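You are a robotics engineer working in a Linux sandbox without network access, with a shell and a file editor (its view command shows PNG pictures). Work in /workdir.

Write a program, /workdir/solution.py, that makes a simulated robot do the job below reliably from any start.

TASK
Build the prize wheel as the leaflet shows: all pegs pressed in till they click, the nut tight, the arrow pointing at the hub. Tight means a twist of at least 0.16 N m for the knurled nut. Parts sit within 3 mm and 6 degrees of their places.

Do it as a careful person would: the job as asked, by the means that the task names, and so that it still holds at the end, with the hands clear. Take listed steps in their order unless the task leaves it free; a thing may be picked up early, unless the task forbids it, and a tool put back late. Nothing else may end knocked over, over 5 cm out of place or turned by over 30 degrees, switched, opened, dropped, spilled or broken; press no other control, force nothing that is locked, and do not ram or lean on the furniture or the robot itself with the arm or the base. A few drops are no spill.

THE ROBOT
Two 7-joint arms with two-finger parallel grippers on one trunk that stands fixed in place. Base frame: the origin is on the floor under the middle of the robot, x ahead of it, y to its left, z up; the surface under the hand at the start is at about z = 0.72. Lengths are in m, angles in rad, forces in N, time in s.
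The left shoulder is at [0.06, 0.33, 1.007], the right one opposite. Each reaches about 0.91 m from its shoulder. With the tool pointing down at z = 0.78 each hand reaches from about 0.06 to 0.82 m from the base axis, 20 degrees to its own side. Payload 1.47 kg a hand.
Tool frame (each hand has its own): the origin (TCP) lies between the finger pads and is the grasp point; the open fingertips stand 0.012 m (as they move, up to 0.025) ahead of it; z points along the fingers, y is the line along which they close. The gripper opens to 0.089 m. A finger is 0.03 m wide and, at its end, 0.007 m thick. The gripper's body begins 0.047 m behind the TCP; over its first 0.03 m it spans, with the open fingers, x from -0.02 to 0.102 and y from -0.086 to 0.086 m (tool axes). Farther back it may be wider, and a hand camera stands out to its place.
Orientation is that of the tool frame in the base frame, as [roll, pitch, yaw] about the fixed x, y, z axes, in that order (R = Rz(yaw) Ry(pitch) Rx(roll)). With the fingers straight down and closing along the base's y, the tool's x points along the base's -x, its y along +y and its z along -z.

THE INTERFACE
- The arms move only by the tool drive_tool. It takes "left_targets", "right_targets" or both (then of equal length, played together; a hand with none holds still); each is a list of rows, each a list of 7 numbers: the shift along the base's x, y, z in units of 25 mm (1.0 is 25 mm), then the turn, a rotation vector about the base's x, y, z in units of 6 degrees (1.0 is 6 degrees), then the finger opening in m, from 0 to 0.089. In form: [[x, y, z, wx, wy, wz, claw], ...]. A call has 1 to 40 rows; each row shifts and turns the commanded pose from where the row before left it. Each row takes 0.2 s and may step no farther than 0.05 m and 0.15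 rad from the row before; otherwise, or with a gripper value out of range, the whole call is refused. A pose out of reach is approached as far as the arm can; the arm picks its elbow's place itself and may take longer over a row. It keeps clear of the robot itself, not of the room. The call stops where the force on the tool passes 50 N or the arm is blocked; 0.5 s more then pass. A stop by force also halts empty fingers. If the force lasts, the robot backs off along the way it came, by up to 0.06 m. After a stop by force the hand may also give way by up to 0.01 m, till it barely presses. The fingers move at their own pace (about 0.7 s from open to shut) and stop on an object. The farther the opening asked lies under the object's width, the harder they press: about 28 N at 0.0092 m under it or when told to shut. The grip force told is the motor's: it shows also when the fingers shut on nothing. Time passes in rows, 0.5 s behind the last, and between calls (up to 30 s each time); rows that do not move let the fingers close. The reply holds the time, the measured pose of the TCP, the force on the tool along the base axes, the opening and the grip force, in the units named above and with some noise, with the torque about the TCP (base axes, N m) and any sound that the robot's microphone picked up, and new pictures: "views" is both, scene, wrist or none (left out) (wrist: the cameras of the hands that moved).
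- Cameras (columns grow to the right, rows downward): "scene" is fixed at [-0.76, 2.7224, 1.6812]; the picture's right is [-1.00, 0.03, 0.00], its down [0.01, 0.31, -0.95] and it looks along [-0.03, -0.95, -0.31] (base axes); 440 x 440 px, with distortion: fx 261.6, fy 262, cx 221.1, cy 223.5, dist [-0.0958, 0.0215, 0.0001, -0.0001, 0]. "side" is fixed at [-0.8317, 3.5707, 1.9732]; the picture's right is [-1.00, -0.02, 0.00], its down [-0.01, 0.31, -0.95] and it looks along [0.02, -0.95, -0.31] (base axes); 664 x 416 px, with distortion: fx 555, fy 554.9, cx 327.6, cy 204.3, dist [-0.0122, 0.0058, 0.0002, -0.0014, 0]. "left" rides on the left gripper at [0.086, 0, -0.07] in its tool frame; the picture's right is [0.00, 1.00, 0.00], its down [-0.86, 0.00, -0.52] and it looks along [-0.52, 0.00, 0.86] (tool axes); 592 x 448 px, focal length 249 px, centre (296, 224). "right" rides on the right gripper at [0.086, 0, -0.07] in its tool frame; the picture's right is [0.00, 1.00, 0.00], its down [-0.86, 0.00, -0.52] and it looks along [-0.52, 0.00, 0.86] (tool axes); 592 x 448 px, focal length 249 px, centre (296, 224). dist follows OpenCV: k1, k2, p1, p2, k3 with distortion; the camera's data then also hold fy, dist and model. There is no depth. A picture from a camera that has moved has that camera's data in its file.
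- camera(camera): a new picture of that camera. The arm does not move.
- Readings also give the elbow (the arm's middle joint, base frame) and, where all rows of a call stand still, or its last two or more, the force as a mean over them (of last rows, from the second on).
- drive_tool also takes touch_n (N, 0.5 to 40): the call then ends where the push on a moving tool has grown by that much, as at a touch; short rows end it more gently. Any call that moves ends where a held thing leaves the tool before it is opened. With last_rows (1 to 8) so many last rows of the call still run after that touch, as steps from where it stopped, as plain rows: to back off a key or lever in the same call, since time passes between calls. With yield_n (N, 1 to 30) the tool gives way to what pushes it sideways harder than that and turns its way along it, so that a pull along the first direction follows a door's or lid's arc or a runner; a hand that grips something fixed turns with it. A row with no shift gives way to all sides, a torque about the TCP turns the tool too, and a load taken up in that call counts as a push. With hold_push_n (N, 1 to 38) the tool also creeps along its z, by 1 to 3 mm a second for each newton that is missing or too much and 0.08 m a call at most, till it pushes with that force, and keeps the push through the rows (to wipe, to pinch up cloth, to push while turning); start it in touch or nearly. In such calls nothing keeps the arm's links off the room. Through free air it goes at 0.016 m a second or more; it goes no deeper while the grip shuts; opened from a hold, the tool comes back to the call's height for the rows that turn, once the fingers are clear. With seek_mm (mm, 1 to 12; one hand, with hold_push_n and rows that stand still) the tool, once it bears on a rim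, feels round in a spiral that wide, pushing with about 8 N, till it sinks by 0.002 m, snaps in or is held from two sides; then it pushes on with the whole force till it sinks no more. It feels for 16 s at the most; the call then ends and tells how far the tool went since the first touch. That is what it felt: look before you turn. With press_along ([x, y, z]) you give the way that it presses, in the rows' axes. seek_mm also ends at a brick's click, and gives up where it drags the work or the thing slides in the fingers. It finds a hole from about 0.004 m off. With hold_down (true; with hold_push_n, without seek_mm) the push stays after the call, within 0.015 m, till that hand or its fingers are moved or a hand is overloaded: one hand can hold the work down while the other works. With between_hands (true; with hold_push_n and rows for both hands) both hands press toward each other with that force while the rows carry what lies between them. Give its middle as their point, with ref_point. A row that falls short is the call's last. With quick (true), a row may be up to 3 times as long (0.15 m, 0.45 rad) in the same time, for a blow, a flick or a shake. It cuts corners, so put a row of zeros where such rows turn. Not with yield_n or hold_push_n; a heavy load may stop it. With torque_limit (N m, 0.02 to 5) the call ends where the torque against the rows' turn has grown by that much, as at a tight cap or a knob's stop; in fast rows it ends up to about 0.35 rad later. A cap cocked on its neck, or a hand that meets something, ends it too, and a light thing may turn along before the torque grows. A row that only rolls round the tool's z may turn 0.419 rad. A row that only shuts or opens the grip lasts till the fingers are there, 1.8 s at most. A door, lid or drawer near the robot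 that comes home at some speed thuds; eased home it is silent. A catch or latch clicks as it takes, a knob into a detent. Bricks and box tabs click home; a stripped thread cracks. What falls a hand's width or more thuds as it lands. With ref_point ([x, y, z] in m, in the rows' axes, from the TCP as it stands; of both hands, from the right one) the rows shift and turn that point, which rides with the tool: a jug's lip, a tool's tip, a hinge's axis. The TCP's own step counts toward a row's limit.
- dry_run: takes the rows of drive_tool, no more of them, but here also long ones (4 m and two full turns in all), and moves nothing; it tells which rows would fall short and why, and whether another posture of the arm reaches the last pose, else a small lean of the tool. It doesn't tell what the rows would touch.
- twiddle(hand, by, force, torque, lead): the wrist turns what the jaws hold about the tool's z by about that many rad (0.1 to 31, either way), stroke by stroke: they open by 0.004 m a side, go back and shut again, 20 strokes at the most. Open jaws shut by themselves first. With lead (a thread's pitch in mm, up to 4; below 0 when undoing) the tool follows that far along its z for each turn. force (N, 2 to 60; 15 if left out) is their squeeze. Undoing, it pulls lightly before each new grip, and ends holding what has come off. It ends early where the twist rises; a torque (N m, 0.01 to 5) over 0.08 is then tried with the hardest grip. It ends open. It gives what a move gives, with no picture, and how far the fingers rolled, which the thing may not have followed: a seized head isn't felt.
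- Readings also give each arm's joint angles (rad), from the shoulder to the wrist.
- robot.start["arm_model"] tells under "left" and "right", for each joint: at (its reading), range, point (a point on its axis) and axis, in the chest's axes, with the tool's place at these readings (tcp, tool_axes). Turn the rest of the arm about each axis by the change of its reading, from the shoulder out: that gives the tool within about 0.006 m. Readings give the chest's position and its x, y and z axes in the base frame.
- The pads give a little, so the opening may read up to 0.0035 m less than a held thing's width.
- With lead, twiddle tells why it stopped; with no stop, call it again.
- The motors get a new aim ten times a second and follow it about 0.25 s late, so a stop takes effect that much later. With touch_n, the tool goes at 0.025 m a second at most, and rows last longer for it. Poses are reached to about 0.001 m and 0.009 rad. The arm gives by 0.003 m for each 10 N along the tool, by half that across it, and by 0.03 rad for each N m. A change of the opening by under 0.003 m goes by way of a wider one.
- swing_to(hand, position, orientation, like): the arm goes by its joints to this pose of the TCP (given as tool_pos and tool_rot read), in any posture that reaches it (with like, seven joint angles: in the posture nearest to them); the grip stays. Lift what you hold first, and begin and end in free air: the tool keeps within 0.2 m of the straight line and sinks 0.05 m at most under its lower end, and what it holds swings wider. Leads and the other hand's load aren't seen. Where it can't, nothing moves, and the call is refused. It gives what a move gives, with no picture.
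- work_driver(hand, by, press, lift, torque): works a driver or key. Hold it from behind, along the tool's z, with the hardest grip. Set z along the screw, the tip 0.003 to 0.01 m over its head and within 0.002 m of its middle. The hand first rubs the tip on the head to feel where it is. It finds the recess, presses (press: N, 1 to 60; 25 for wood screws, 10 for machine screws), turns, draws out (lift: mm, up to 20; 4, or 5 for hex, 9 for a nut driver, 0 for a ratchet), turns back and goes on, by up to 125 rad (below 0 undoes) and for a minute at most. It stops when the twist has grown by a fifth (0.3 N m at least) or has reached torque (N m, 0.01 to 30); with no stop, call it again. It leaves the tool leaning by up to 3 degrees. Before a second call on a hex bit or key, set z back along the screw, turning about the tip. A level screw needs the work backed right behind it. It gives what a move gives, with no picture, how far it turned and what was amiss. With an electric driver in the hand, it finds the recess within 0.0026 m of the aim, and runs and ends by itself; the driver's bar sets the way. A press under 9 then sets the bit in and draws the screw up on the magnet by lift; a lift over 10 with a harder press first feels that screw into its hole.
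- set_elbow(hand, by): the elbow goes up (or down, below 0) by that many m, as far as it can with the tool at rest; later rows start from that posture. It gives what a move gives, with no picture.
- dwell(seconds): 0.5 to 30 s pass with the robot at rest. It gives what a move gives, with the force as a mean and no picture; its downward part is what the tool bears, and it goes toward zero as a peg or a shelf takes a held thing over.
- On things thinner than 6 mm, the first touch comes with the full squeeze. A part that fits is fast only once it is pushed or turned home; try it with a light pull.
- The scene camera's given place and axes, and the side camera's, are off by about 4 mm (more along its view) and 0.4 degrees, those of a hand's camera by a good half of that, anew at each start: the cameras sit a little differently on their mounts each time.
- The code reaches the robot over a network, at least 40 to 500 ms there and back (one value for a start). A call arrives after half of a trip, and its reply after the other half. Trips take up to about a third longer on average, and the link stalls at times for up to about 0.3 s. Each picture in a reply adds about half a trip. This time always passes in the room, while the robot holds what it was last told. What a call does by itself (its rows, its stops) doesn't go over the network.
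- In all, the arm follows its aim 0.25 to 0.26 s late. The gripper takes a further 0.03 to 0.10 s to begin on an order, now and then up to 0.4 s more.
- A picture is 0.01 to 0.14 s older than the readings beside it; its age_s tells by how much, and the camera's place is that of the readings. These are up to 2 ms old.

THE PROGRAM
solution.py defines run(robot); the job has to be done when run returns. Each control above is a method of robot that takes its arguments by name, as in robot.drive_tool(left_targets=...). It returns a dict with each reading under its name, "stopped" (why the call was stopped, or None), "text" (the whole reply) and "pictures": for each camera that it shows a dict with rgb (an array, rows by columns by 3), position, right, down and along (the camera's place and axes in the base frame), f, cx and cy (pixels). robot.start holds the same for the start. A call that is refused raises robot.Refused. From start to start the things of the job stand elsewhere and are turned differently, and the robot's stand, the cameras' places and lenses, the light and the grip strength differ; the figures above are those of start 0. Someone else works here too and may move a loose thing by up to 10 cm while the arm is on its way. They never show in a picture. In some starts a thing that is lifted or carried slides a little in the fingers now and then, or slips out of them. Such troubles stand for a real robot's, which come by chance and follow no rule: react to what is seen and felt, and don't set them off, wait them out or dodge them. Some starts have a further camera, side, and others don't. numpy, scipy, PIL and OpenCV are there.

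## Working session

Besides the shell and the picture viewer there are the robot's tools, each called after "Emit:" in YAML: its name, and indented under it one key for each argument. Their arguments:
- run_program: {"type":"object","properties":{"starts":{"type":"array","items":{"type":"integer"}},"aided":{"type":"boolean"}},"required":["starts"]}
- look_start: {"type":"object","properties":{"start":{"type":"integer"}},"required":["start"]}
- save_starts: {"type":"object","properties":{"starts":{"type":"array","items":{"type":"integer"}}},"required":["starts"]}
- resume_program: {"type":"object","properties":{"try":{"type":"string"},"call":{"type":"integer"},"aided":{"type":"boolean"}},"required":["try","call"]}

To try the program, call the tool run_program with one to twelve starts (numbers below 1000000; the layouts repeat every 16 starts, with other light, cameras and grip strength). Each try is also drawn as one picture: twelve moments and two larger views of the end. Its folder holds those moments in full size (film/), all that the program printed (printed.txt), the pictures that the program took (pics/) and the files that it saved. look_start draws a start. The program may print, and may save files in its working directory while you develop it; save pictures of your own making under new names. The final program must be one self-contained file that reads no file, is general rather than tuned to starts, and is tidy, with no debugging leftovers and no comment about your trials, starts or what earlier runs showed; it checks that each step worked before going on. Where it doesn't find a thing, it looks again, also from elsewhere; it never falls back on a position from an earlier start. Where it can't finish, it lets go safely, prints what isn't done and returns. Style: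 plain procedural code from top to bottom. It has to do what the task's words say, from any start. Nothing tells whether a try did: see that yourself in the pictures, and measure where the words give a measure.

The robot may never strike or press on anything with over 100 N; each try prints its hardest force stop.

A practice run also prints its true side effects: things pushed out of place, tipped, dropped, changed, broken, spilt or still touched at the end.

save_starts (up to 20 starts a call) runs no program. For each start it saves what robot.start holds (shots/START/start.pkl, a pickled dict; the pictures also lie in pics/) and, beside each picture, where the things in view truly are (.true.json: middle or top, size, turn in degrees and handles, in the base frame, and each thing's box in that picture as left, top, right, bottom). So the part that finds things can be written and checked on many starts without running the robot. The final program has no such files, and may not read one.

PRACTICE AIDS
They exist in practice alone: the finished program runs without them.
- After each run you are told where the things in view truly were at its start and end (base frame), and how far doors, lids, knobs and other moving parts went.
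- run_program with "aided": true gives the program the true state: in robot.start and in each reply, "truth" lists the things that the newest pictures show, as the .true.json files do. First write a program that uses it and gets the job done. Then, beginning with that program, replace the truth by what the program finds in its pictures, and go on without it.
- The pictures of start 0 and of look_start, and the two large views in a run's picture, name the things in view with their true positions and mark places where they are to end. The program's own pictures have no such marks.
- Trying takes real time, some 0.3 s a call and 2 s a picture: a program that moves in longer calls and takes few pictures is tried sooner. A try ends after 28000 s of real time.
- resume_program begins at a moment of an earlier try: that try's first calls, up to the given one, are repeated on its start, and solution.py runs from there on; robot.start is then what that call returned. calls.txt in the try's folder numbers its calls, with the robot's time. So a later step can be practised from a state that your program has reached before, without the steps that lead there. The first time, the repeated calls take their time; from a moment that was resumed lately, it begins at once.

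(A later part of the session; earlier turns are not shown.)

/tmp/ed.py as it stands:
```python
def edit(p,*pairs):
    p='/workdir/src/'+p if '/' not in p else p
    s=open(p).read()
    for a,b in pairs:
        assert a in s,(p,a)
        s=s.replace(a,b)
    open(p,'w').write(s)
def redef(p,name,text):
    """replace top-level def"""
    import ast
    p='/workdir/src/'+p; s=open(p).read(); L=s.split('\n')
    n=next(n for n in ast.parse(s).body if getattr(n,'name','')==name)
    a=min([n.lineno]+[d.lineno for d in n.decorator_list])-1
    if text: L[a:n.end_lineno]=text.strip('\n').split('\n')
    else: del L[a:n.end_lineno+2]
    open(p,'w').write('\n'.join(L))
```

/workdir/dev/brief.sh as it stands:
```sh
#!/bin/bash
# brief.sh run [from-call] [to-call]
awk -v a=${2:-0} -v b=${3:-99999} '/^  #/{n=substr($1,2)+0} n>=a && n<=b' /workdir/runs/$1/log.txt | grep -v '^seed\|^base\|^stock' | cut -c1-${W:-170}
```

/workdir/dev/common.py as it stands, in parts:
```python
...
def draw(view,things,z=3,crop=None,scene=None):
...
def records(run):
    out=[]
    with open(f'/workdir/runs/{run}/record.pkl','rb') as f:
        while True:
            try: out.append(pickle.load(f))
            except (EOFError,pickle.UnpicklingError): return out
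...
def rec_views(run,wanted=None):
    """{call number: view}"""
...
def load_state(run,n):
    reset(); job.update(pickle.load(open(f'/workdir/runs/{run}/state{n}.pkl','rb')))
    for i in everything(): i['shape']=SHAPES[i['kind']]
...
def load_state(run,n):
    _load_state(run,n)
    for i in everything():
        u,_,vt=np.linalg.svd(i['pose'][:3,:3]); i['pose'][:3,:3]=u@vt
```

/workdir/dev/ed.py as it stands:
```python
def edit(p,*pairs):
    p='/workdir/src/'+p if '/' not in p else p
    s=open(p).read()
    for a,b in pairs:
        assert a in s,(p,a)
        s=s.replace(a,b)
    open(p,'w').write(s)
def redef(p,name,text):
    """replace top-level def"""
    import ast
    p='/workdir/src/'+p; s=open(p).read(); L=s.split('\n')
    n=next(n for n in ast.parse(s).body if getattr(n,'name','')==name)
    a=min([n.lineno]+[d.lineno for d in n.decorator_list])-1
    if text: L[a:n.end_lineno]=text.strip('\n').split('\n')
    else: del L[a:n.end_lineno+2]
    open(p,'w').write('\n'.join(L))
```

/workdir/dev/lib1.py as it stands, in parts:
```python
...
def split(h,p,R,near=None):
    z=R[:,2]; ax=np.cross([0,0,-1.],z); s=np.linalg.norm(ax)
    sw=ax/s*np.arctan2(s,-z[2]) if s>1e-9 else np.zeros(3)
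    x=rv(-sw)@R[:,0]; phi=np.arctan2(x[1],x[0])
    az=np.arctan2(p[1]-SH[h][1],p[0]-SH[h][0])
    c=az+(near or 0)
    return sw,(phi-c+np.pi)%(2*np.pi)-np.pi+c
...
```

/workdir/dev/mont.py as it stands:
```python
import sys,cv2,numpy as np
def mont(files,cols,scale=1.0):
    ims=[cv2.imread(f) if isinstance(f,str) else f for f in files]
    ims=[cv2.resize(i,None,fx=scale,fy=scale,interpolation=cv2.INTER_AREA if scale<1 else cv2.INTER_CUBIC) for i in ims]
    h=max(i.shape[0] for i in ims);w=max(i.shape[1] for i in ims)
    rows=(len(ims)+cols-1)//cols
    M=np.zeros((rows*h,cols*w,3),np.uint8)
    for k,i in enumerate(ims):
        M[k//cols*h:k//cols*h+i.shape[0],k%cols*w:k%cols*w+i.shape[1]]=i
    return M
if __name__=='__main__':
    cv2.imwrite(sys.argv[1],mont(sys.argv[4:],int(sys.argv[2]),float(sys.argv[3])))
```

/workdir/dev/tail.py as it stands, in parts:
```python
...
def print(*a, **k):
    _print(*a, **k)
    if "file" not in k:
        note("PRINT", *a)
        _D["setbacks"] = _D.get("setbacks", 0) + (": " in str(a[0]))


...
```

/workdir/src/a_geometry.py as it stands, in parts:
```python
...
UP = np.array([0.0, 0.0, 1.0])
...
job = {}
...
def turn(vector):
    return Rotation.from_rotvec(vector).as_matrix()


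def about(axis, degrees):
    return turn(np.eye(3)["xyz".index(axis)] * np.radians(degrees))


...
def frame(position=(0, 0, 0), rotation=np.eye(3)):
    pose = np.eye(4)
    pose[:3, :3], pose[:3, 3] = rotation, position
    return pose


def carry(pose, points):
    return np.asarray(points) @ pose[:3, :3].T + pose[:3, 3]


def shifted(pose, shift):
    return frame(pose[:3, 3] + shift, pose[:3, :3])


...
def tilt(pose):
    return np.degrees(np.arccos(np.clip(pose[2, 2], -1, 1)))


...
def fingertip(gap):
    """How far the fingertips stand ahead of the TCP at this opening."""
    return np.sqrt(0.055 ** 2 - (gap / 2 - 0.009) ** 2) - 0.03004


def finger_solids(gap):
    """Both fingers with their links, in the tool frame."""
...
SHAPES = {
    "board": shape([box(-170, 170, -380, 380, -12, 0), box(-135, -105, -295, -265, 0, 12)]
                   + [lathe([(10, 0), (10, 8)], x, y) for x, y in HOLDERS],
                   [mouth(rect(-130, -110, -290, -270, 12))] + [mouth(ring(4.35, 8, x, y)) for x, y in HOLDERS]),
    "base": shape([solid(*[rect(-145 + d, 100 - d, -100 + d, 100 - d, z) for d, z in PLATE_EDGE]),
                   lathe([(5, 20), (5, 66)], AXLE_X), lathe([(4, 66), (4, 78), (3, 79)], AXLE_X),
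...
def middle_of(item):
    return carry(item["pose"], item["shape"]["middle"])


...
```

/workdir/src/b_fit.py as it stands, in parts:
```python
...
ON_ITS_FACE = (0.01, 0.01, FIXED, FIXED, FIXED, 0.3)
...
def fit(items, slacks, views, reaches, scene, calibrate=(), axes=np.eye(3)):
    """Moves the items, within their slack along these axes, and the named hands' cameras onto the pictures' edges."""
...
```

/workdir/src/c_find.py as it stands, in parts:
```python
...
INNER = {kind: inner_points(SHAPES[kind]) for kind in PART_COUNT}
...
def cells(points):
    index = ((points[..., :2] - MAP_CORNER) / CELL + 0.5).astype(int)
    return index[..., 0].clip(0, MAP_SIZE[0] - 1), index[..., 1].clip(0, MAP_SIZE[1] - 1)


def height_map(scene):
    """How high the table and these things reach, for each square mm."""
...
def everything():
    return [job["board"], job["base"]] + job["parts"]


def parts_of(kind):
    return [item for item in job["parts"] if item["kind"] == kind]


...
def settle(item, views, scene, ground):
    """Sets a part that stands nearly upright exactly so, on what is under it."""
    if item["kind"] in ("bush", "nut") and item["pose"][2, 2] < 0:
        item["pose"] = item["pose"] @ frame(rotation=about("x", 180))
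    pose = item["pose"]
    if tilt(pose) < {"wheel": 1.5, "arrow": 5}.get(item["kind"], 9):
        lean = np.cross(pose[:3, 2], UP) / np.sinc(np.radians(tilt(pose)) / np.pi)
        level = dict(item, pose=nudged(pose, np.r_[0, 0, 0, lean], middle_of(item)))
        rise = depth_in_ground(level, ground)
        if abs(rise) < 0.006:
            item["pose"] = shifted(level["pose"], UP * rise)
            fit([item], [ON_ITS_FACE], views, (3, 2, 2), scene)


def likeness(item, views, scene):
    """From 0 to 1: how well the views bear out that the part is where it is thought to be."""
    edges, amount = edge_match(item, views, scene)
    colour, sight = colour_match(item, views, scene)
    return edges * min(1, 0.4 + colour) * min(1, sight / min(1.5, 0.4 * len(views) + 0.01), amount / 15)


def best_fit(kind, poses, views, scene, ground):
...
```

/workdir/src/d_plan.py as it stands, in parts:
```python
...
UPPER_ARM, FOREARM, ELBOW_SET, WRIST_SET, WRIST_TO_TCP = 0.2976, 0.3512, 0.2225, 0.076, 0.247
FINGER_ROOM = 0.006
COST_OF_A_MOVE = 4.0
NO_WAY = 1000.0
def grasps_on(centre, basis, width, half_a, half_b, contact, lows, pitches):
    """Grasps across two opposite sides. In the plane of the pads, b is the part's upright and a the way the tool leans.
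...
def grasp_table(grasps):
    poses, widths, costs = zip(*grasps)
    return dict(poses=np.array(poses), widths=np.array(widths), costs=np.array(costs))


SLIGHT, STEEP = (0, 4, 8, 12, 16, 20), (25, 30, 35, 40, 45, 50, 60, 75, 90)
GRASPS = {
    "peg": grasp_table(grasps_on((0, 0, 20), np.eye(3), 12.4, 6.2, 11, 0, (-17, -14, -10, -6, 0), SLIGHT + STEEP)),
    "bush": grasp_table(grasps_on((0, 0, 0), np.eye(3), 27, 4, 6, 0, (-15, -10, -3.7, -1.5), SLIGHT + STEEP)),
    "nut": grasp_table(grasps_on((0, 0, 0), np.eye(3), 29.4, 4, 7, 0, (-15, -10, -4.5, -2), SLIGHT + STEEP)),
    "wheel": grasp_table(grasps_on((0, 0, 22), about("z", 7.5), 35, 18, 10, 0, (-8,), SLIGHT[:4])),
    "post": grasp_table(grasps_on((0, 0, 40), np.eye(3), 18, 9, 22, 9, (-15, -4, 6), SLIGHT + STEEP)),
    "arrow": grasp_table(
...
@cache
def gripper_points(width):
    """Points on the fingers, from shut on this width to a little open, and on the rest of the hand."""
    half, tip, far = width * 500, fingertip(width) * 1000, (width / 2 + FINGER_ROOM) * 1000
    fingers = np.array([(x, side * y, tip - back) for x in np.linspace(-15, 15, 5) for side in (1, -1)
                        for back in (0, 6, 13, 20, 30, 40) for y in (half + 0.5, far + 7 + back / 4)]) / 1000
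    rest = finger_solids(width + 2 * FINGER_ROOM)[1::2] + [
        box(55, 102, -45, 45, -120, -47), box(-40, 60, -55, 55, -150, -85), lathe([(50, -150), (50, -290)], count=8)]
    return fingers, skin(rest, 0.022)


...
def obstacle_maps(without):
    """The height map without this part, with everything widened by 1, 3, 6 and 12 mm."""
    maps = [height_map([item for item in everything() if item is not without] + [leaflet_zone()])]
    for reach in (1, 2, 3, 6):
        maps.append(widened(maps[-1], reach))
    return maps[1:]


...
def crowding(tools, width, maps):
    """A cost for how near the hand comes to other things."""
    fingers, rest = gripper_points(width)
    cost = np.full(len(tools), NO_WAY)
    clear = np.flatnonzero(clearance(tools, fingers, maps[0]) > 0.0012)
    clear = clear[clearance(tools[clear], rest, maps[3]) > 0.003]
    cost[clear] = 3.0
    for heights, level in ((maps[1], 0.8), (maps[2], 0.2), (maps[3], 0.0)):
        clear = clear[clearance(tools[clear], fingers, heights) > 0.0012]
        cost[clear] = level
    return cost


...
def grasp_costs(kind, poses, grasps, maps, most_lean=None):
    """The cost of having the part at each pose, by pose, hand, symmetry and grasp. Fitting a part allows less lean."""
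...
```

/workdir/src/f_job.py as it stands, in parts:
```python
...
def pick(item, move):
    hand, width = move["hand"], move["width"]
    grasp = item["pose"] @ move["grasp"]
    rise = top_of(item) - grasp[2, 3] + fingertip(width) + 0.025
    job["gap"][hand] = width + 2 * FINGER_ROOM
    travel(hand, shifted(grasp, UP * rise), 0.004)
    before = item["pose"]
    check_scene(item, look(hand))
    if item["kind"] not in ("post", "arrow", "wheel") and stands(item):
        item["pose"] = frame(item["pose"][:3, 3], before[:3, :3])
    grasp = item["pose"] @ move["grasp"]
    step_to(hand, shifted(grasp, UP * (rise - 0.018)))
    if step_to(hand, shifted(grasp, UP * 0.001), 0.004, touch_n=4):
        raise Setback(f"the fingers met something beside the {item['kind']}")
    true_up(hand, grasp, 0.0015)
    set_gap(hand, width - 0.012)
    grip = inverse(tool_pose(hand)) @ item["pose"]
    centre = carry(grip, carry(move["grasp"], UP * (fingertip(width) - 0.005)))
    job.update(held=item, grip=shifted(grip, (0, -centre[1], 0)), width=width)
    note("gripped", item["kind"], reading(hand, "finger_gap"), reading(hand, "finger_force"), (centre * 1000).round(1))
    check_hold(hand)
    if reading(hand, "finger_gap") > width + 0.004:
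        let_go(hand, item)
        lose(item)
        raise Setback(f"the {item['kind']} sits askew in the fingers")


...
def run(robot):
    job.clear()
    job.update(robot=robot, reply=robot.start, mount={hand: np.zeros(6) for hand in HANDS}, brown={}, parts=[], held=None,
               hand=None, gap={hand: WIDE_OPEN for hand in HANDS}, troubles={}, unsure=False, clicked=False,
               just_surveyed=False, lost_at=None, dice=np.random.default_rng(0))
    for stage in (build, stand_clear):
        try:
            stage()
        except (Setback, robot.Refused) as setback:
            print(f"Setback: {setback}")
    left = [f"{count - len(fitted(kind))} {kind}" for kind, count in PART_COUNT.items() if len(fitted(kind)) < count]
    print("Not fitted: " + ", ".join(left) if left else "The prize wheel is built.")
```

```bash
cd /workdir && W=150 dev/brief.sh 013_start4 168 288 | grep -v 'camera\|quick\|^miss\|^  #\|^wheel\|truth: [a-z]' | head -90
```

```text
PRINT peg fitted
===== peg call 168 cpu 45
plan peg left cost 0.46 to seat 0 lean 0 pitch 0
hover peg 0.86 [0.2  0.05 0.  ]
gripped peg 0.0128 20.7 [-0.8  1.1 20.8]
in hand peg 0.65 [-0.01  0.37  0.03] [-0.  -0.1 -0. ]
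in hand peg 0.64 [-0.13  0.38 -0.24] [-0.1 -1.   0. ]
seat [0.6188 0.1919 0.765 ] [-0.06  0.13  0.  ] 0.0
plunge depth 4.3 [-0.5  1.6]
press 4.7 [-0.5  1.6] [-0.1  0.4  0.1] [-1.7 -0.1  4.4]
press 3.6 [-0.8  1.6] [-0.1  0.5  0.1] [-1.4 -1.5  5.7]
press 3.2 [-0.6  1.5] [-0.1  0.7  0.1] [0.2 0.  6. ]
press 2.8 [-0.3  1.1] [0.  0.7 0.1] [-1.7 -1.5  7.4]
press -0.3 [-0.2  1.2] [-0.   0.7  0.1] [-0.5 -0.8  6.7]
press -1.6 [-0.2  1.1] [0.  1.  0.1] [ 0.3 -1.1  8.4]
press -1.7 [-0.3  1.2] [0.  1.  0.1] [ 0.1 -0.7  9.3]
press -2.7 [-1.   1.1] [0.1 1.  0.1] [-1.2 -1.1 12.2]
press -4.1 [-1.  1.] [0.  1.1 0.1] [-0.1 -1.7 12.6]
press -5.5 [-0.6  0.6] [0.1 1.3 0.1] [-0.2 -0.6 12.4]
PRINT Setback: the peg won't go home
in seat peg [np.float64(0.85), np.float64(0.85)]
===== peg call 206 cpu 49
plan peg left cost 0.17 to seat 0 lean 0 pitch 0
hover peg 0.9 [-0.16 -0.71 -0.  ]
gripped peg 0.013 20.1 [-0.8  0.7 19.9]
press 0.6 [0. 0.] [0. 0. 0.] [0. 0. 0.]
press -0.6 [ 0.5 -0.1] [ 0.   0.2 -0.1] [-0.5  0.7  2. ]
press -0.7 [0.2 0.3] [0.  0.1 0.1] [-1.1  0.7  4.4]
press -0.9 [-0.2  0.4] [0.  0.2 0.1] [-2.3 -0.1  7. ]
press -1.0 [-0.2  0.4] [0.1 0.4 0. ] [-2.2  0.7  7.9]
press -1.4 [-1.1  1.4] [0.1 0.6 0. ] [-2.2  1.  12.1]
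press -2.7 [-1.   1.2] [0.1 0.6 0. ] [-2.1  1.  12.9]
press -4.2 [-0.9  1.2] [0.1 0.8 0. ] [-0.6 -0.5 13.2]
press -5.7 [-0.6  0.8] [0.1 0.8 0. ] [-1.1 -0.8 13. ]
PRINT Setback: the peg won't go home
in seat peg [np.float64(0.91), np.float64(0.91)]
===== peg call 235 cpu 52
plan peg left cost 0.21 to seat 0 lean 0 pitch 0
hover peg 0.88 [ 0.34  0.37 -0.  ]
gripped peg 0.0127 20.9 [ 1.2  0.2 20.3]
press 0.7 [0. 0.] [0. 0. 0.] [0. 0. 0.]
press -0.3 [0.2 0.3] [0. 0. 0.] [-0.8  0.3  0.2]
press -0.5 [-0.2  0.6] [0.  0.  0.1] [-1.8  0.4  3.8]
press -0.6 [-0.6  0.4] [ 0.2 -0.1  0.1] [ 0.2 -0.5  7.2]
press -0.7 [-0.6  0.5] [ 0.2 -0.1  0.1] [-1.  -0.4  8.1]
press -1.0 [-1.1  0.7] [0.2 0.1 0.1] [-1.9 -0.2 11.4]
press -1.6 [-1.4  1.1] [0.2 0.2 0.1] [-1.7  0.6 11.9]
press -3.3 [-0.9  0.4] [0.2 0.4 0.1] [ 0.5 -0.1 11.5]
press -5.6 [-0.6  0.2] [0.1 0.3 0.1] [-0.6 -0.6 11.2]
PRINT Setback: the peg won't go home
in seat peg [np.float64(0.9), np.float64(0.89)]
===== peg call 262 cpu 54
plan peg left cost 0.28 to seat 0 lean 0 pitch 0
hover peg 0.95 [-0.18 -0.43 -0.  ]
gripped peg 0.0126 21.0 [ 0.4  0.9 19.6]
press 0.6 [0. 0.] [0. 0. 0.] [0. 0. 0.]
press -0.8 [-0.3  0.4] [0.1 0.  0.1] [-0.5  0.4  3.7]
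press -1.0 [-1.1  0.8] [0.1 0.  0.1] [-1.1  0.3  4.5]
press -1.1 [-1.4  1.2] [0.1 0.2 0.1] [-1.5 -1.2  7.4]
press -1.2 [-1.2  1. ] [0.3 0.4 0. ] [ 0.  -1.8  8.3]
press -1.6 [-1.4  1.2] [0.1 0.4 0.1] [-1.7 -0.9 13. ]
press -1.7 [-1.5  1.3] [0.2 0.5 0.2] [-2.1 -0.7 15.9]
press -1.7 [-1.4  1.2] [0.3 0.6 0.1] [-1.5  0.2 16.7]
press -1.8 [-1.5  1.3] [0.3 0.6 0.2] [-2.  -0.5 19.1]
press -1.8 [-1.3  1.1] [0.5 0.9 0.1] [-0.4 -2.  21.7]
press -1.9 [-1.4  1.1] [0.5 0.9 0.1] [-1.1 -1.7 24.4]
turn back -5.1
fitted peg 0.93 [-0.2  0.4  0.2] [ 0.2 -0.1  0.3]
PRINT peg fitted
===== peg call 288 cpu 55
plan peg left cost 0.16 to seat 0 lean 0 pitch 0
```

```bash
cd /workdir && W=150 dev/brief.sh 013_start11 243 309 | grep -v 'camera\|quick\|^miss\|^  #\|^wheel\|truth: [a-z]' | head -50; W=150 dev/brief.sh 013_start11 21 100 | grep -v 'camera\|quick\|^miss\|^  #\|^wheel\|truth: [a-z]' | head -50
```

```text
PRINT peg fitted
===== peg call 243 cpu 38
plan peg left cost 0.46 to seat 0 lean 0 pitch 0
hover peg 0.75 [ 0.03 -0.09  0.  ]
gripped peg 0.0127 28.1 [-0.  -0.4 21. ]
      truth: HELD peg [0.67  0.144 0.806] T0 y125.0 err[ 0.3  0.5 -0.3]; peg [0.666 0.034 0.783] T1 y-103.0 err[3.7 2.2 0.6]; peg [0.612 0.014 0.783] 
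in hand peg 0.68 [-0.18  0.42 -0.08] [-0. -0. -0.]
in hand peg 0.68 [-0.15  0.4  -0.39] [-0.  -0.6  0. ]
seat [0.6717 0.1411 0.765 ] [ 0.03  0.07 -0.  ] 0.0
plunge depth 3.9 [0.1 0.8]
press 5.1 [0.1 0.8] [-0.4  0.5  0. ] [0.  0.5 3.1]
press 4.3 [-0.2  1.3] [-0.3  0.4  0.2] [-1.5 -0.1  4. ]
press 3.4 [-0.2  1.2] [-0.2  0.5  0.2] [-2.4 -0.9  6.1]
press 2.9 [0.3 0.7] [-0.2  0.7  0. ] [-1.2 -0.5  6.5]
press 2.2 [0.5 0.7] [-0.2  0.7  0.2] [-0.7 -0.4  7.8]
press -0.2 [0.5 0.5] [-0.2  0.6  0.2] [-2.1 -0.8  6.2]
press -1.4 [0.4 0.9] [-0.2  0.7  0.2] [-1.6 -0.1  8.5]
press -1.5 [0.3 1. ] [-0.1  0.8  0.2] [-2.4 -0.9 10.8]
press -1.6 [0.4 0.9] [-0.1  0.9  0.2] [-2.1 -1.4 11.7]
press -1.8 [0.1 1.3] [-0.1  0.9  0.2] [-1.9 -0.4 14.4]
press -2.0 [-0.4  1.4] [0.  1.2 0.2] [-2.  -2.7 15.2]
press -2.9 [-1.   1.6] [-0.   1.2  0.2] [-3.1 -1.4 18.1]
press -3.4 [-1.   1.7] [0.1 1.6 0.1] [-1.2 -1.  20.2]
press -4.4 [-1.3  1.8] [0.1 1.6 0.1] [-1.4 -1.3 20.1]
press -6.5 [-0.9  1.6] [0.1 1.7 0.1] [-0.4 -1.1 21.1]
PRINT Setback: the peg won't go home
in seat peg [np.float64(0.89), np.float64(0.89)]
===== peg call 286 cpu 42
plan peg left cost 0.16 to seat 0 lean 0 pitch 0
hover peg 0.88 [-0.26 -0.52  0.  ]
gripped peg 0.013 28.0 [-0.5  0.4 19.6]
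press 0.8 [0. 0.] [0. 0. 0.] [0. 0. 0.]
press -0.3 [-0.1 -0.1] [ 0.  -0.   0.1] [-0.3 -0.2  3.1]
press -0.5 [-0.4  0.2] [-0.  -0.   0.1] [-1.6  0.5  4.7]
press -0.6 [-0.7  0.8] [-0.   0.2  0.1] [-1.7 -0.2  8.4]
press -0.7 [-0.9  1.1] [ 0.1  0.4 -0. ] [-1.4  0.8 10.2]
press -0.8 [-1.   1.2] [ 0.3  0.4 -0. ] [-1.7 -0.7 13.4]
press -0.9 [-1.2  1.5] [ 0.2  0.7 -0. ] [-1.9  0.4 14.5]
press -1.1 [-1.5  1.7] [0.3 0.4 0.1] [-1.9 -0.9 17.3]
press -1.2 [-1.6  1.8] [0.4 0.6 0.1] [-1.7 -0.9 20.2]
press -1.4 [-1.5  1.7] [ 0.4  0.7 -0.1] [-1.6  0.3 22.2]
fitted peg 0.86 [-0.5  0.3  0.5] [ 0.  -0.1 -0.5]
PRINT peg fitted
===== peg call 309 cpu 43
plan peg left cost 0.16 to seat 0 lean 0 pitch 0
in seat bush []
rig [(array([0.6608, 0.089 , 0.732 ]), np.float64(0.61)), (array([0.6606, 0.0891, 0.732 ]), np.float64(0.6))] {'right': array([ 2.1,  1.4,  0.5, -0.9,
===== bush call 21 cpu 28
plan bush left cost 4.04 to seat 0 lean 0 pitch 0
hover bush 0.62 [0.26 0.1  0.  ]
gripped bush 0.0277 28.1 [ 0.2 -0.1 20.9]
      truth: HELD bush [0.615 0.09  0.831] T0 y-145.0 err[ 0.5 -0.3 -0.5]
in hand bush 0.52 [-0.27  0.19 -0.12] [-0.  -0.3 -0. ]
in hand bush 0.64 [-1.47  0.22  1.12] [ 0.  -2.7 -0. ]
seat [0.6155 0.0893 0.758 ] [-0.2   0.16  0.  ] 0.0
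plunge depth 5.8 [-0.2  0.4]
slide 43.1 [0.6 0.2] [-2.2  0.4  1.4]
slide 44.3 [0.1 1.2] [-2.6  0.3  1.2]
slide 44.3 [ 0.1 -1. ] [-2.3  0.2  1.7]
slide 44.1 [-0.3  0.1] [-1.7  0.4  0. ]
slide 43.9 [-0.2  0.2] [-1.5 -0.2  1. ]
slide 43.2 [ 0.6 -0.6] [-2.6  0.6 -0.6]
slide 43.6 [0.2 0.1] [-1.3  0.1  0.4]
slide 44.3 [-0.6  0.2] [-1.2  0.1  1. ]
slide 42.2 [ 0.7 -0.4] [-0.6  0.   0.1]
slide 44.1 [-0.9  0.1] [-2.1  0.   0.3]
      truth: HELD bush [0.615 0.09  0.832] T1 y-145.0 err[-0.5 -0.3 -1.4]
in hand bush 0.59 [ 0.22 -0.01  0.11] [ 0.  -0.3  0. ]
in hand bush 0.64 [-0.14  0.01  0.47] [-0.  -1.9 -0. ]
seat [0.6156 0.0891 0.758 ] [-0.15  0.11  0.  ] 0.0
plunge depth 5.8 [0.  0.4]
slide 43.3 [ 0. -0.] [0.3 0.2 0.6]
slide 42.6 [ 0.4 -0. ] [ 1.4 -0.1  0.9]
slide 42.3 [ 0.5 -0.1] [ 1.1  0.  -1.5]
slide 43.9 [-0.3  0.6] [ 0.9 -0.2 -0.5]
slide 42.6 [ 0.4 -0.3] [ 0.7 -0.4  0.1]
slide 43.1 [ 0.1 -0.2] [-0.4 -0.3 -0.4]
slide 44.2 [-0.5  0.3] [1.2 0.1 0.4]
slide 42.9 [ 0.1 -0.4] [ 0.4 -0.6 -0.1]
slide 43.9 [-0.5  0.4] [ 0.2  0.8 -0.2]
slide 43.0 [-0.1 -0. ] [ 0.5 -0.9  0.4]
      truth: HELD bush [0.615 0.089 0.832] T1 y-146.0 err[-0.2  0.4 -1.3]
in hand bush 0.59 [0.09 0.25 0.04] [-0.  -0.3 -0. ]
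in hand bush 0.65 [-0.36  0.24  0.53] [ 0.  -2.4 -0. ]
seat [0.6159 0.0891 0.758 ] [-0.2   0.11  0.  ] 0.0
plunge depth 6.6 [ 1.  -0.8]
slide 43.8 [-0.2 -0.7] [-1.4 -0.7  0.3]
slide 39.0 [0.7 0.3] [-1.3 -0.6  0.2]
slide 36.7 [0.5 0.2] [-0.3 -0.8  1.1]
slide 30.7 [0.6 0.2] [-1.7 -0.5  0.1]
slide 4.3 [0.6 0.1] [-1.5  0.2  0.1]
slide -1.1 [0.5 0.1] [-2.1 -0.7 -0.3]
fitted bush 0.73 [ 0.3 -0.4 -0.5] [ 0.2  0.8 -0.1]
PRINT bush fitted
===== wheel call 100 cpu 30
```

```bash
cd /workdir && grep -oh "'heard': '[^']*'" runs/013_*/log.txt | sort | uniq -c; cat > /tmp/c.py <<'EOF'
exec(open('/workdir/dev/common.py').read())
R=[r for r in records('013_start11') if isinstance(r[2],dict)]
for n in range(258,268):
    name,a,r=R[n]; 
    if name=='drive_tool': print(n,r['left_tool_pos'],r['left_wrist_force'],r.get('heard'),[k for k in r if not k.startswith(('left','right'))])
import collections
c=collections.Counter()
for s in (0,4,7,11):
    for name,a,r in records(f'013_start{s}'):
        if isinstance(r,dict):
            for l in r.get('text','').split('\n'):
                if not l.startswith(('left_','right_','time','chest','left joints','right joints')): c[''.join(ch for ch in l if not ch.isdigit())[:150]]+=1
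for k,v in c.most_common(25): print(v,k)
EOF
python /tmp/c.py
```

```text
     28 'heard': 'snap'
258 [0.6717, 0.1408, 0.81] [1.0, 0.5, 3.7] None ['stopped', 'text', 'time_s', 'chest position', 'chest axes', 'truth', 'pictures']
259 [0.672, 0.1403, 0.8092] [-0.5, -0.1, 4.6] None ['stopped', 'text', 'time_s', 'chest position', 'chest axes', 'truth', 'pictures']
260 [0.672, 0.1404, 0.8083] [-1.4, -0.9, 6.7] None ['stopped', 'text', 'time_s', 'chest position', 'chest axes', 'truth', 'pictures']
261 [0.6715, 0.1409, 0.8078] [-0.2, -0.5, 7.1] None ['stopped', 'text', 'time_s', 'chest position', 'chest axes', 'truth', 'pictures']
262 [0.6713, 0.1409, 0.8071] [0.3, -0.4, 8.4] None ['stopped', 'text', 'time_s', 'chest position', 'chest axes', 'truth', 'pictures']
263 [0.6713, 0.1411, 0.8047] [-1.1, -0.8, 6.8] None ['stopped', 'text', 'time_s', 'chest position', 'chest axes', 'truth', 'pictures']
264 [0.6714, 0.1407, 0.8035] [-0.6, -0.1, 9.1] None ['stopped', 'text', 'time_s', 'chest position', 'chest axes', 'truth', 'pictures']
265 [0.6715, 0.1406, 0.8034] [-1.4, -0.9, 11.4] None ['stopped', 'text', 'time_s', 'chest position', 'chest axes', 'truth', 'pictures']
266 [0.6714, 0.1407, 0.8033] [-1.1, -1.4, 12.3] None ['stopped', 'text', 'time_s', 'chest position', 'chest axes', 'truth', 'pictures']
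267 [0.6717, 0.1403, 0.8031] [-0.9, -0.4, 15.0] None ['stopped', 'text', 'time_s', 'chest position', 'chest axes', 'truth', 'pictures']
226 taken
48 stopped in row  (left hand): the force on the tool changed by as much as was asked; the commanded pose now lies on the row's line, as far along as the
28 heard: snap
4 stopped in row  (right hand): the torque grew by the amount asked; the commanded pose is now the measured one
4 fingers rolled: .
4 strokes: 
4 stopped: the twist at the wrist rose to the torque asked for
2 stopped in row  (right hand): the force on the tool changed by as much as was asked; the commanded pose now lies on the row's line, as far along as th
1 stopped in row  (left hand): the held thing left the tool; the commanded pose is now the measured one
1 stopped in row  (right hand): the held thing left the tool; the commanded pose is now the measured one
1 the left tool went since the first touch: [-., ., -.]
1 stopped in row  (left hand): it sank and bears again, or is held from two sides; the commanded pose is now the measured one
```

```bash
cd /workdir && cat > /tmp/d.py <<'EOF'
exec(open('/workdir/dev/common.py').read())
note=lambda *a: print(*a)
ims=[]
for run,n in (('013_start0',393),('013_start7',399)):
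    load_state(run,n)
    R=[r for r in records(run) if isinstance(r[2],dict)]
    job['reply']=[r[2] for r in R[:n+1] if r[0]!='camera'][-1]
    it=[p for p in parts_of('peg') if not p['fitted']][0]
    print(middle_of(it),tilt(it['pose']),it['pose'][:3,2], carry(inverse(job['board']['pose']),middle_of(it)))
    maps=obstacle_maps(it)
    picks=grasp_costs('peg',[it['pose']],GRASPS['peg'],maps)
    print('picks',(picks<NO_WAY).sum(),picks.min())
    r,c=cells(middle_of(it)); h=height_map(everything())[r-60:r+60,c-60:c+60][::-1,::-1]
    ims.append(cv2.resize(cv2.applyColorMap(((h-0.72)/0.04*255).clip(0,255).astype(np.uint8),cv2.COLORMAP_JET),None,fx=4,fy=4,interpolation=0))
    V=rec_views(run,set(range(n,n+10)))
    v=list(V.values())[1]
    ims.append(cv2.resize(draw(v,[it],4,(middle_of(it),45),everything()),(480,480)))
cv2.imwrite('/tmp/o.png',np.vstack([np.hstack(ims[:2]),np.hstack(ims[2:])]))
EOF
python /tmp/d.py; W=170 dev/brief.sh 013_start7 21 75 | grep -v 'camera\|quick\|^miss\|^wheel\|truth: [a-z]\|^slide' | grep -B4 -A1 'PRINT Set'; grep 'in hand' runs/013_start7/log.txt | cut -c1-70 | awk 'NR%2==0'
```

```text
[ 0.5455 -0.0854  0.7388] 90.18410471861012 [ 0.8607  0.5092 -0.0032] [-0.0635 -0.1758  0.0068]
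picks 0 1000.0
[ 0.6113 -0.2134  0.7386] 89.36526412403 [ 0.9941 -0.1081  0.0111] [ 0.0018 -0.2039  0.0066]
picks 0 1000.0
  #26 77.6 drive l 1  [ 0.418  -0.0536  0.7511] [-177.1  -36.8   -6.2] F [-0.5, -0.3, 0.1] g 0.0391 0.0 
  #27 78.9 drive l 1  [ 0.418  -0.0535  0.7512] [-177.1  -36.8   -6.2] F [0.5, -0.6, 0.5] g 0.0263 27.5 
gripped bush 0.0263 27.5 [ 1. -0. 20.]
  #28 82.7 drive l 13  [ 0.5651 -0.0112  0.8522] [180.    3.9   0.2] F [1.0, 0.5, -0.3] g 0.0153 0.0 
PRINT Setback: the fingers are empty
in seat bush []
--
  #62 139.9 drive l 6 {'touch_n': 4} [0.5207 0.2532 0.7704] [-179.9    3.9  -51.4] F [-1.0, 0.8, 0.6] g 0.0474 0.0 
  #63 141.2 drive l 1  [0.5205 0.2533 0.7707] [-180.     3.9  -51.4] F [0.0, 0.7, -0.5] g 0.0356 27.7 
gripped wheel 0.0356 27.7 [-0.3  0.1 18.7]
  #64 144.1 drive l 18  [0.529  0.1961 0.8628] [-179.8    3.3  -32.8] F [0.0, -0.8, 0.9] g 0.0232 0.0 {'stopped': 'stopped in row 9 (left hand): the held thing left the t
PRINT Setback: the fingers are empty
===== wheel call 72 cpu 40
in hand bush 0.66 [ 0.31 -0.12 -0.05] [-0.1 -0.6  0. ]
in hand wheel 0.64 [ 1.02 -0.38 -0.07] [-0.  -0.2 -0.1]
in hand nut 0.68 [-1.63 -0.42  1.18] [-0.3 -0.4 -0. ]
in hand peg 0.58 [-0.07 -0.47 -0.14] [ 0.1 -1.1  0. ]
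in hand peg 0.68 [-0.4  -0.34 -0.83] [-0.1 -1.5  0. ]
in hand peg 0.54 [ 0.89 -0.25 -0.57] [-0.1  3.2  0. ]
in hand peg 0.59 [-0.45 -0.49 -0.83] [-0.1 -0.7 -0. ]
in hand peg 0.61 [-0.42 -0.37 -0.51] [-0.  -1.3 -0. ]
in hand peg 0.61 [-0.28 -0.11 -0.78] [-0.  -2.2  0. ]
in hand peg 0.75 [ 0.17 -0.39 -0.49] [ 0.2 -0.8 -0. ]
in hand peg 0.61 [-0.56 -0.38 -0.29] [-0.2 -0.3  0. ]
in hand peg 0.71 [ 0.04 -0.18 -1.06] [ 0.2 -0.4 -0. ]
in hand peg 0.78 [-0.04 -0.03 -0.61] [ 0.2 -1.3 -0. ]
```

View /tmp/o.png

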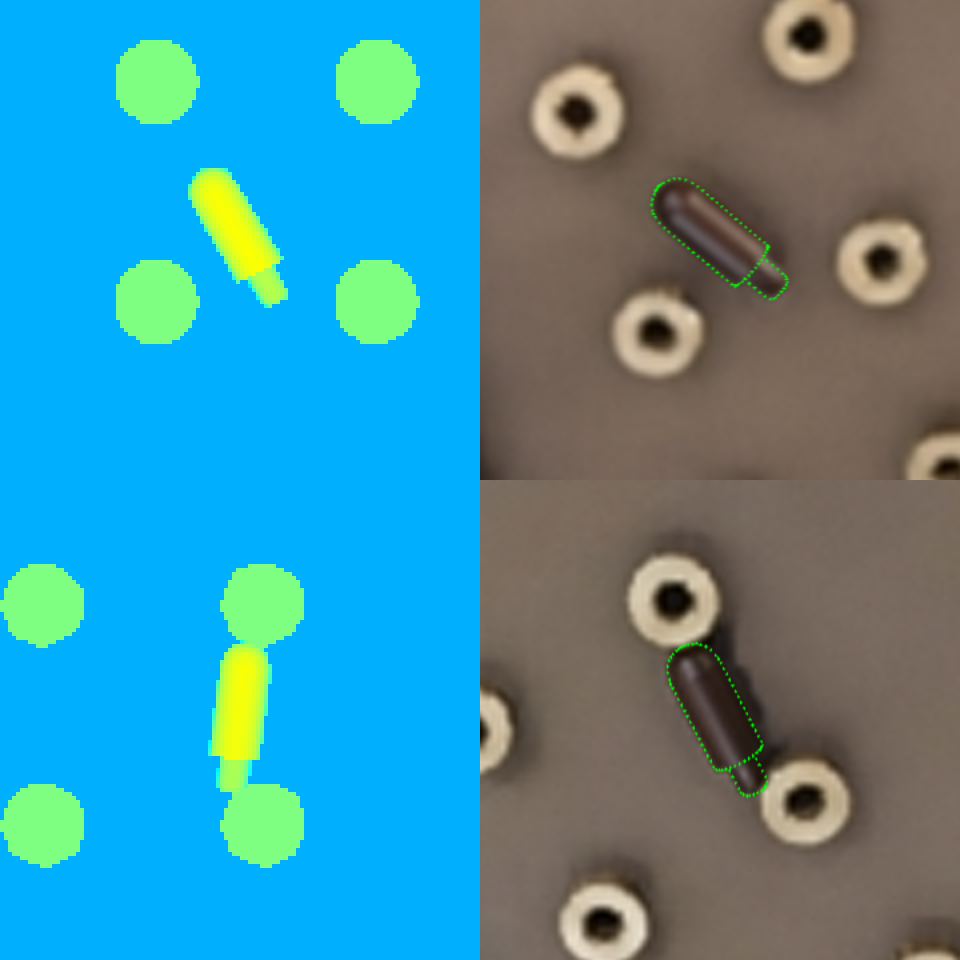

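```bash
cd /workdir/dev && cat > /tmp/e3.py <<'EOF'
from ed import *
edit('d_plan.py',
('FINGER_ROOM = 0.006\n','FINGER_ROOMS = (0.006, 0.0025)\n'),
('''    "peg": grasp_table(grasps_on((0, 0, 20), np.eye(3), 12.4, 6.2, 11, 0, (-17, -14, -10, -6, 0), SLIGHT + STEEP)),
''','''    "peg": grasp_table(
        grasps_on((0, 0, 20), np.eye(3), 12.4, 6.2, 11, 0, (-17, -14, -10, -6, 0), SLIGHT + STEEP)
        + grasps_on((0, 0, 20), np.eye(3), 12.4, 6.2, 11, 0, (-34, -30, -25, -21, 3, 5), (90,))
        + [grasp for x in (-10, 0, 10) for grasp in grasps_on((x, 0, 18.6), about("x", 90), 37.2, 2, 2, 2, (-4.5,), (0,))]),
'''),
('''def gripper_points(width):
    """Points on the fingers, from shut on this width to a little open, and on the rest of the hand."""
    half, tip, far = width * 500, fingertip(width) * 1000, (width / 2 + FINGER_ROOM) * 1000
''','''def gripper_points(width, room=FINGER_ROOMS[0]):
    """Points on the fingers, from shut on this width to open by this room a side, and on the rest of the hand."""
    half, tip, far = width * 500, fingertip(width) * 1000, (width / 2 + room) * 1000
'''),
('finger_solids(width + 2 * FINGER_ROOM)','finger_solids(width + 2 * room)'),
('''    fingers, rest = gripper_points(width)
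''','''    fingers, rest = gripper_points(width, job["room"])
'''),
)
edit('f_job.py',('FINGER_ROOM','job["room"]'),
('just_surveyed=False,','just_surveyed=False, room=FINGER_ROOMS[0],'))
edit('c_find.py',
('''            fit([item], [ON_ITS_FACE], views, (3, 2, 2), scene)

''','''            fit([item], [ON_ITS_FACE], views, (3, 2, 2), scene)
    level_roll(item)


def level_roll(item):
    """Rolls the frame of a round part that leans or lies until its y is level, so that its grasps are."""
    if item["kind"] in ("peg", "bush", "nut") and tilt(item["pose"]) > 1:
        item["pose"] = item["pose"] @ frame(rotation=turn(UP * np.arctan2(item["pose"][2, 1], item["pose"][2, 0])))

'''))
EOF
PYTHONPATH=. python /tmp/e3.py && cat > /workdir/dev/mc.py <<'EOF'
exec(open('/workdir/dev/common.py').read())
rng=np.random.default_rng(1)
def trial(run,n,kind,N,rots,spread):
    load_state(run,n); job['room']=0.006
    R=[r for r in records(run) if isinstance(r[2],dict)]
    job['reply']=[r[2] for r in R[:n+1] if r[0]!='camera'][-1]
    it=[p for p in parts_of(kind) if not p['fitted']][0]
    maps=obstacle_maps(it); H=height_map([i for i in everything() if i is not it]); B=job['board']['pose']
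    res=[];bad=[]
    while len(res)<N:
        rot=about('z',rng.uniform(0,360))@rots[rng.integers(len(rots))]
        p=carry(B,(rng.uniform(-0.2,0.12),rng.uniform(*spread),0))
        it['pose']=frame(p-rot@SHAPES[kind]['middle'],rot); level_roll(it)
        pts=carry(it['pose'],np.vstack([SHAPES[kind]['corners'],INNER[kind]]))
        h=H[cells(pts)]
        if np.ptp(h)>0.0005: continue
        it['pose']=shifted(it['pose'],UP*(h[0]-pts[:,2].min()))
        out=[]
        for room in FINGER_ROOMS:
            job['room']=room
            c=grasp_costs(kind,[it['pose']],GRASPS[kind],maps); out.append(c.min()<NO_WAY)
            if out[-1]: out+=[True]*(2-len(out)); break
        res.append(out)
        if not out[-1]: bad.append(dict(it))
    print(run,kind,np.mean(res,0))
    im=cv2.applyColorMap(((height_map([i for i in everything() if i is not it]+bad)-0.72)/0.06*255).clip(0,255).astype(np.uint8),cv2.COLORMAP_JET)
    r,c=cells(B[:3,3]); return im[r-220:r+180,c-400:c+400][::-1,::-1]
if __name__=='__main__':
    ims=[trial('013_start7',366,'peg',300,[about('y',90)],(-0.3,0.12)),trial('013_start7',163,'peg',300,[about('y',90)],(-0.3,0.12)),
     trial('013_start7',98,'nut',200,[np.eye(3)],(-0.3,0.2)),
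     trial('013_start11',435,'post',200,[about('y',90)],(-0.3,0.12)),trial('013_start11',484,'arrow',200,[np.eye(3),about('x',90),about('x',180)],(-0.3,0.12)),
     trial('013_start7',21,'bush',200,[np.eye(3)],(-0.3,0.3))]
    cv2.imwrite('/tmp/o.png',np.vstack([np.hstack(ims[k:k+2]) for k in (0,2,4)]))
EOF
time python mc.py; python /tmp/d.py 2>&1 | tail -3
```

```text
013_start7 peg [0.87   0.8967]
013_start7 peg [0.8933 0.9333]
013_start7 nut [0.93  0.945]
013_start11 post [0.645 0.685]
013_start11 arrow [0.635 0.665]
013_start7 bush [0.89  0.905]
    fingers, rest = gripper_points(width, job["room"])
                                          ~~~^^^^^^^^
KeyError: 'room'
real	0m25.858s
user	0m23.789s
sys	0m0.572s
```

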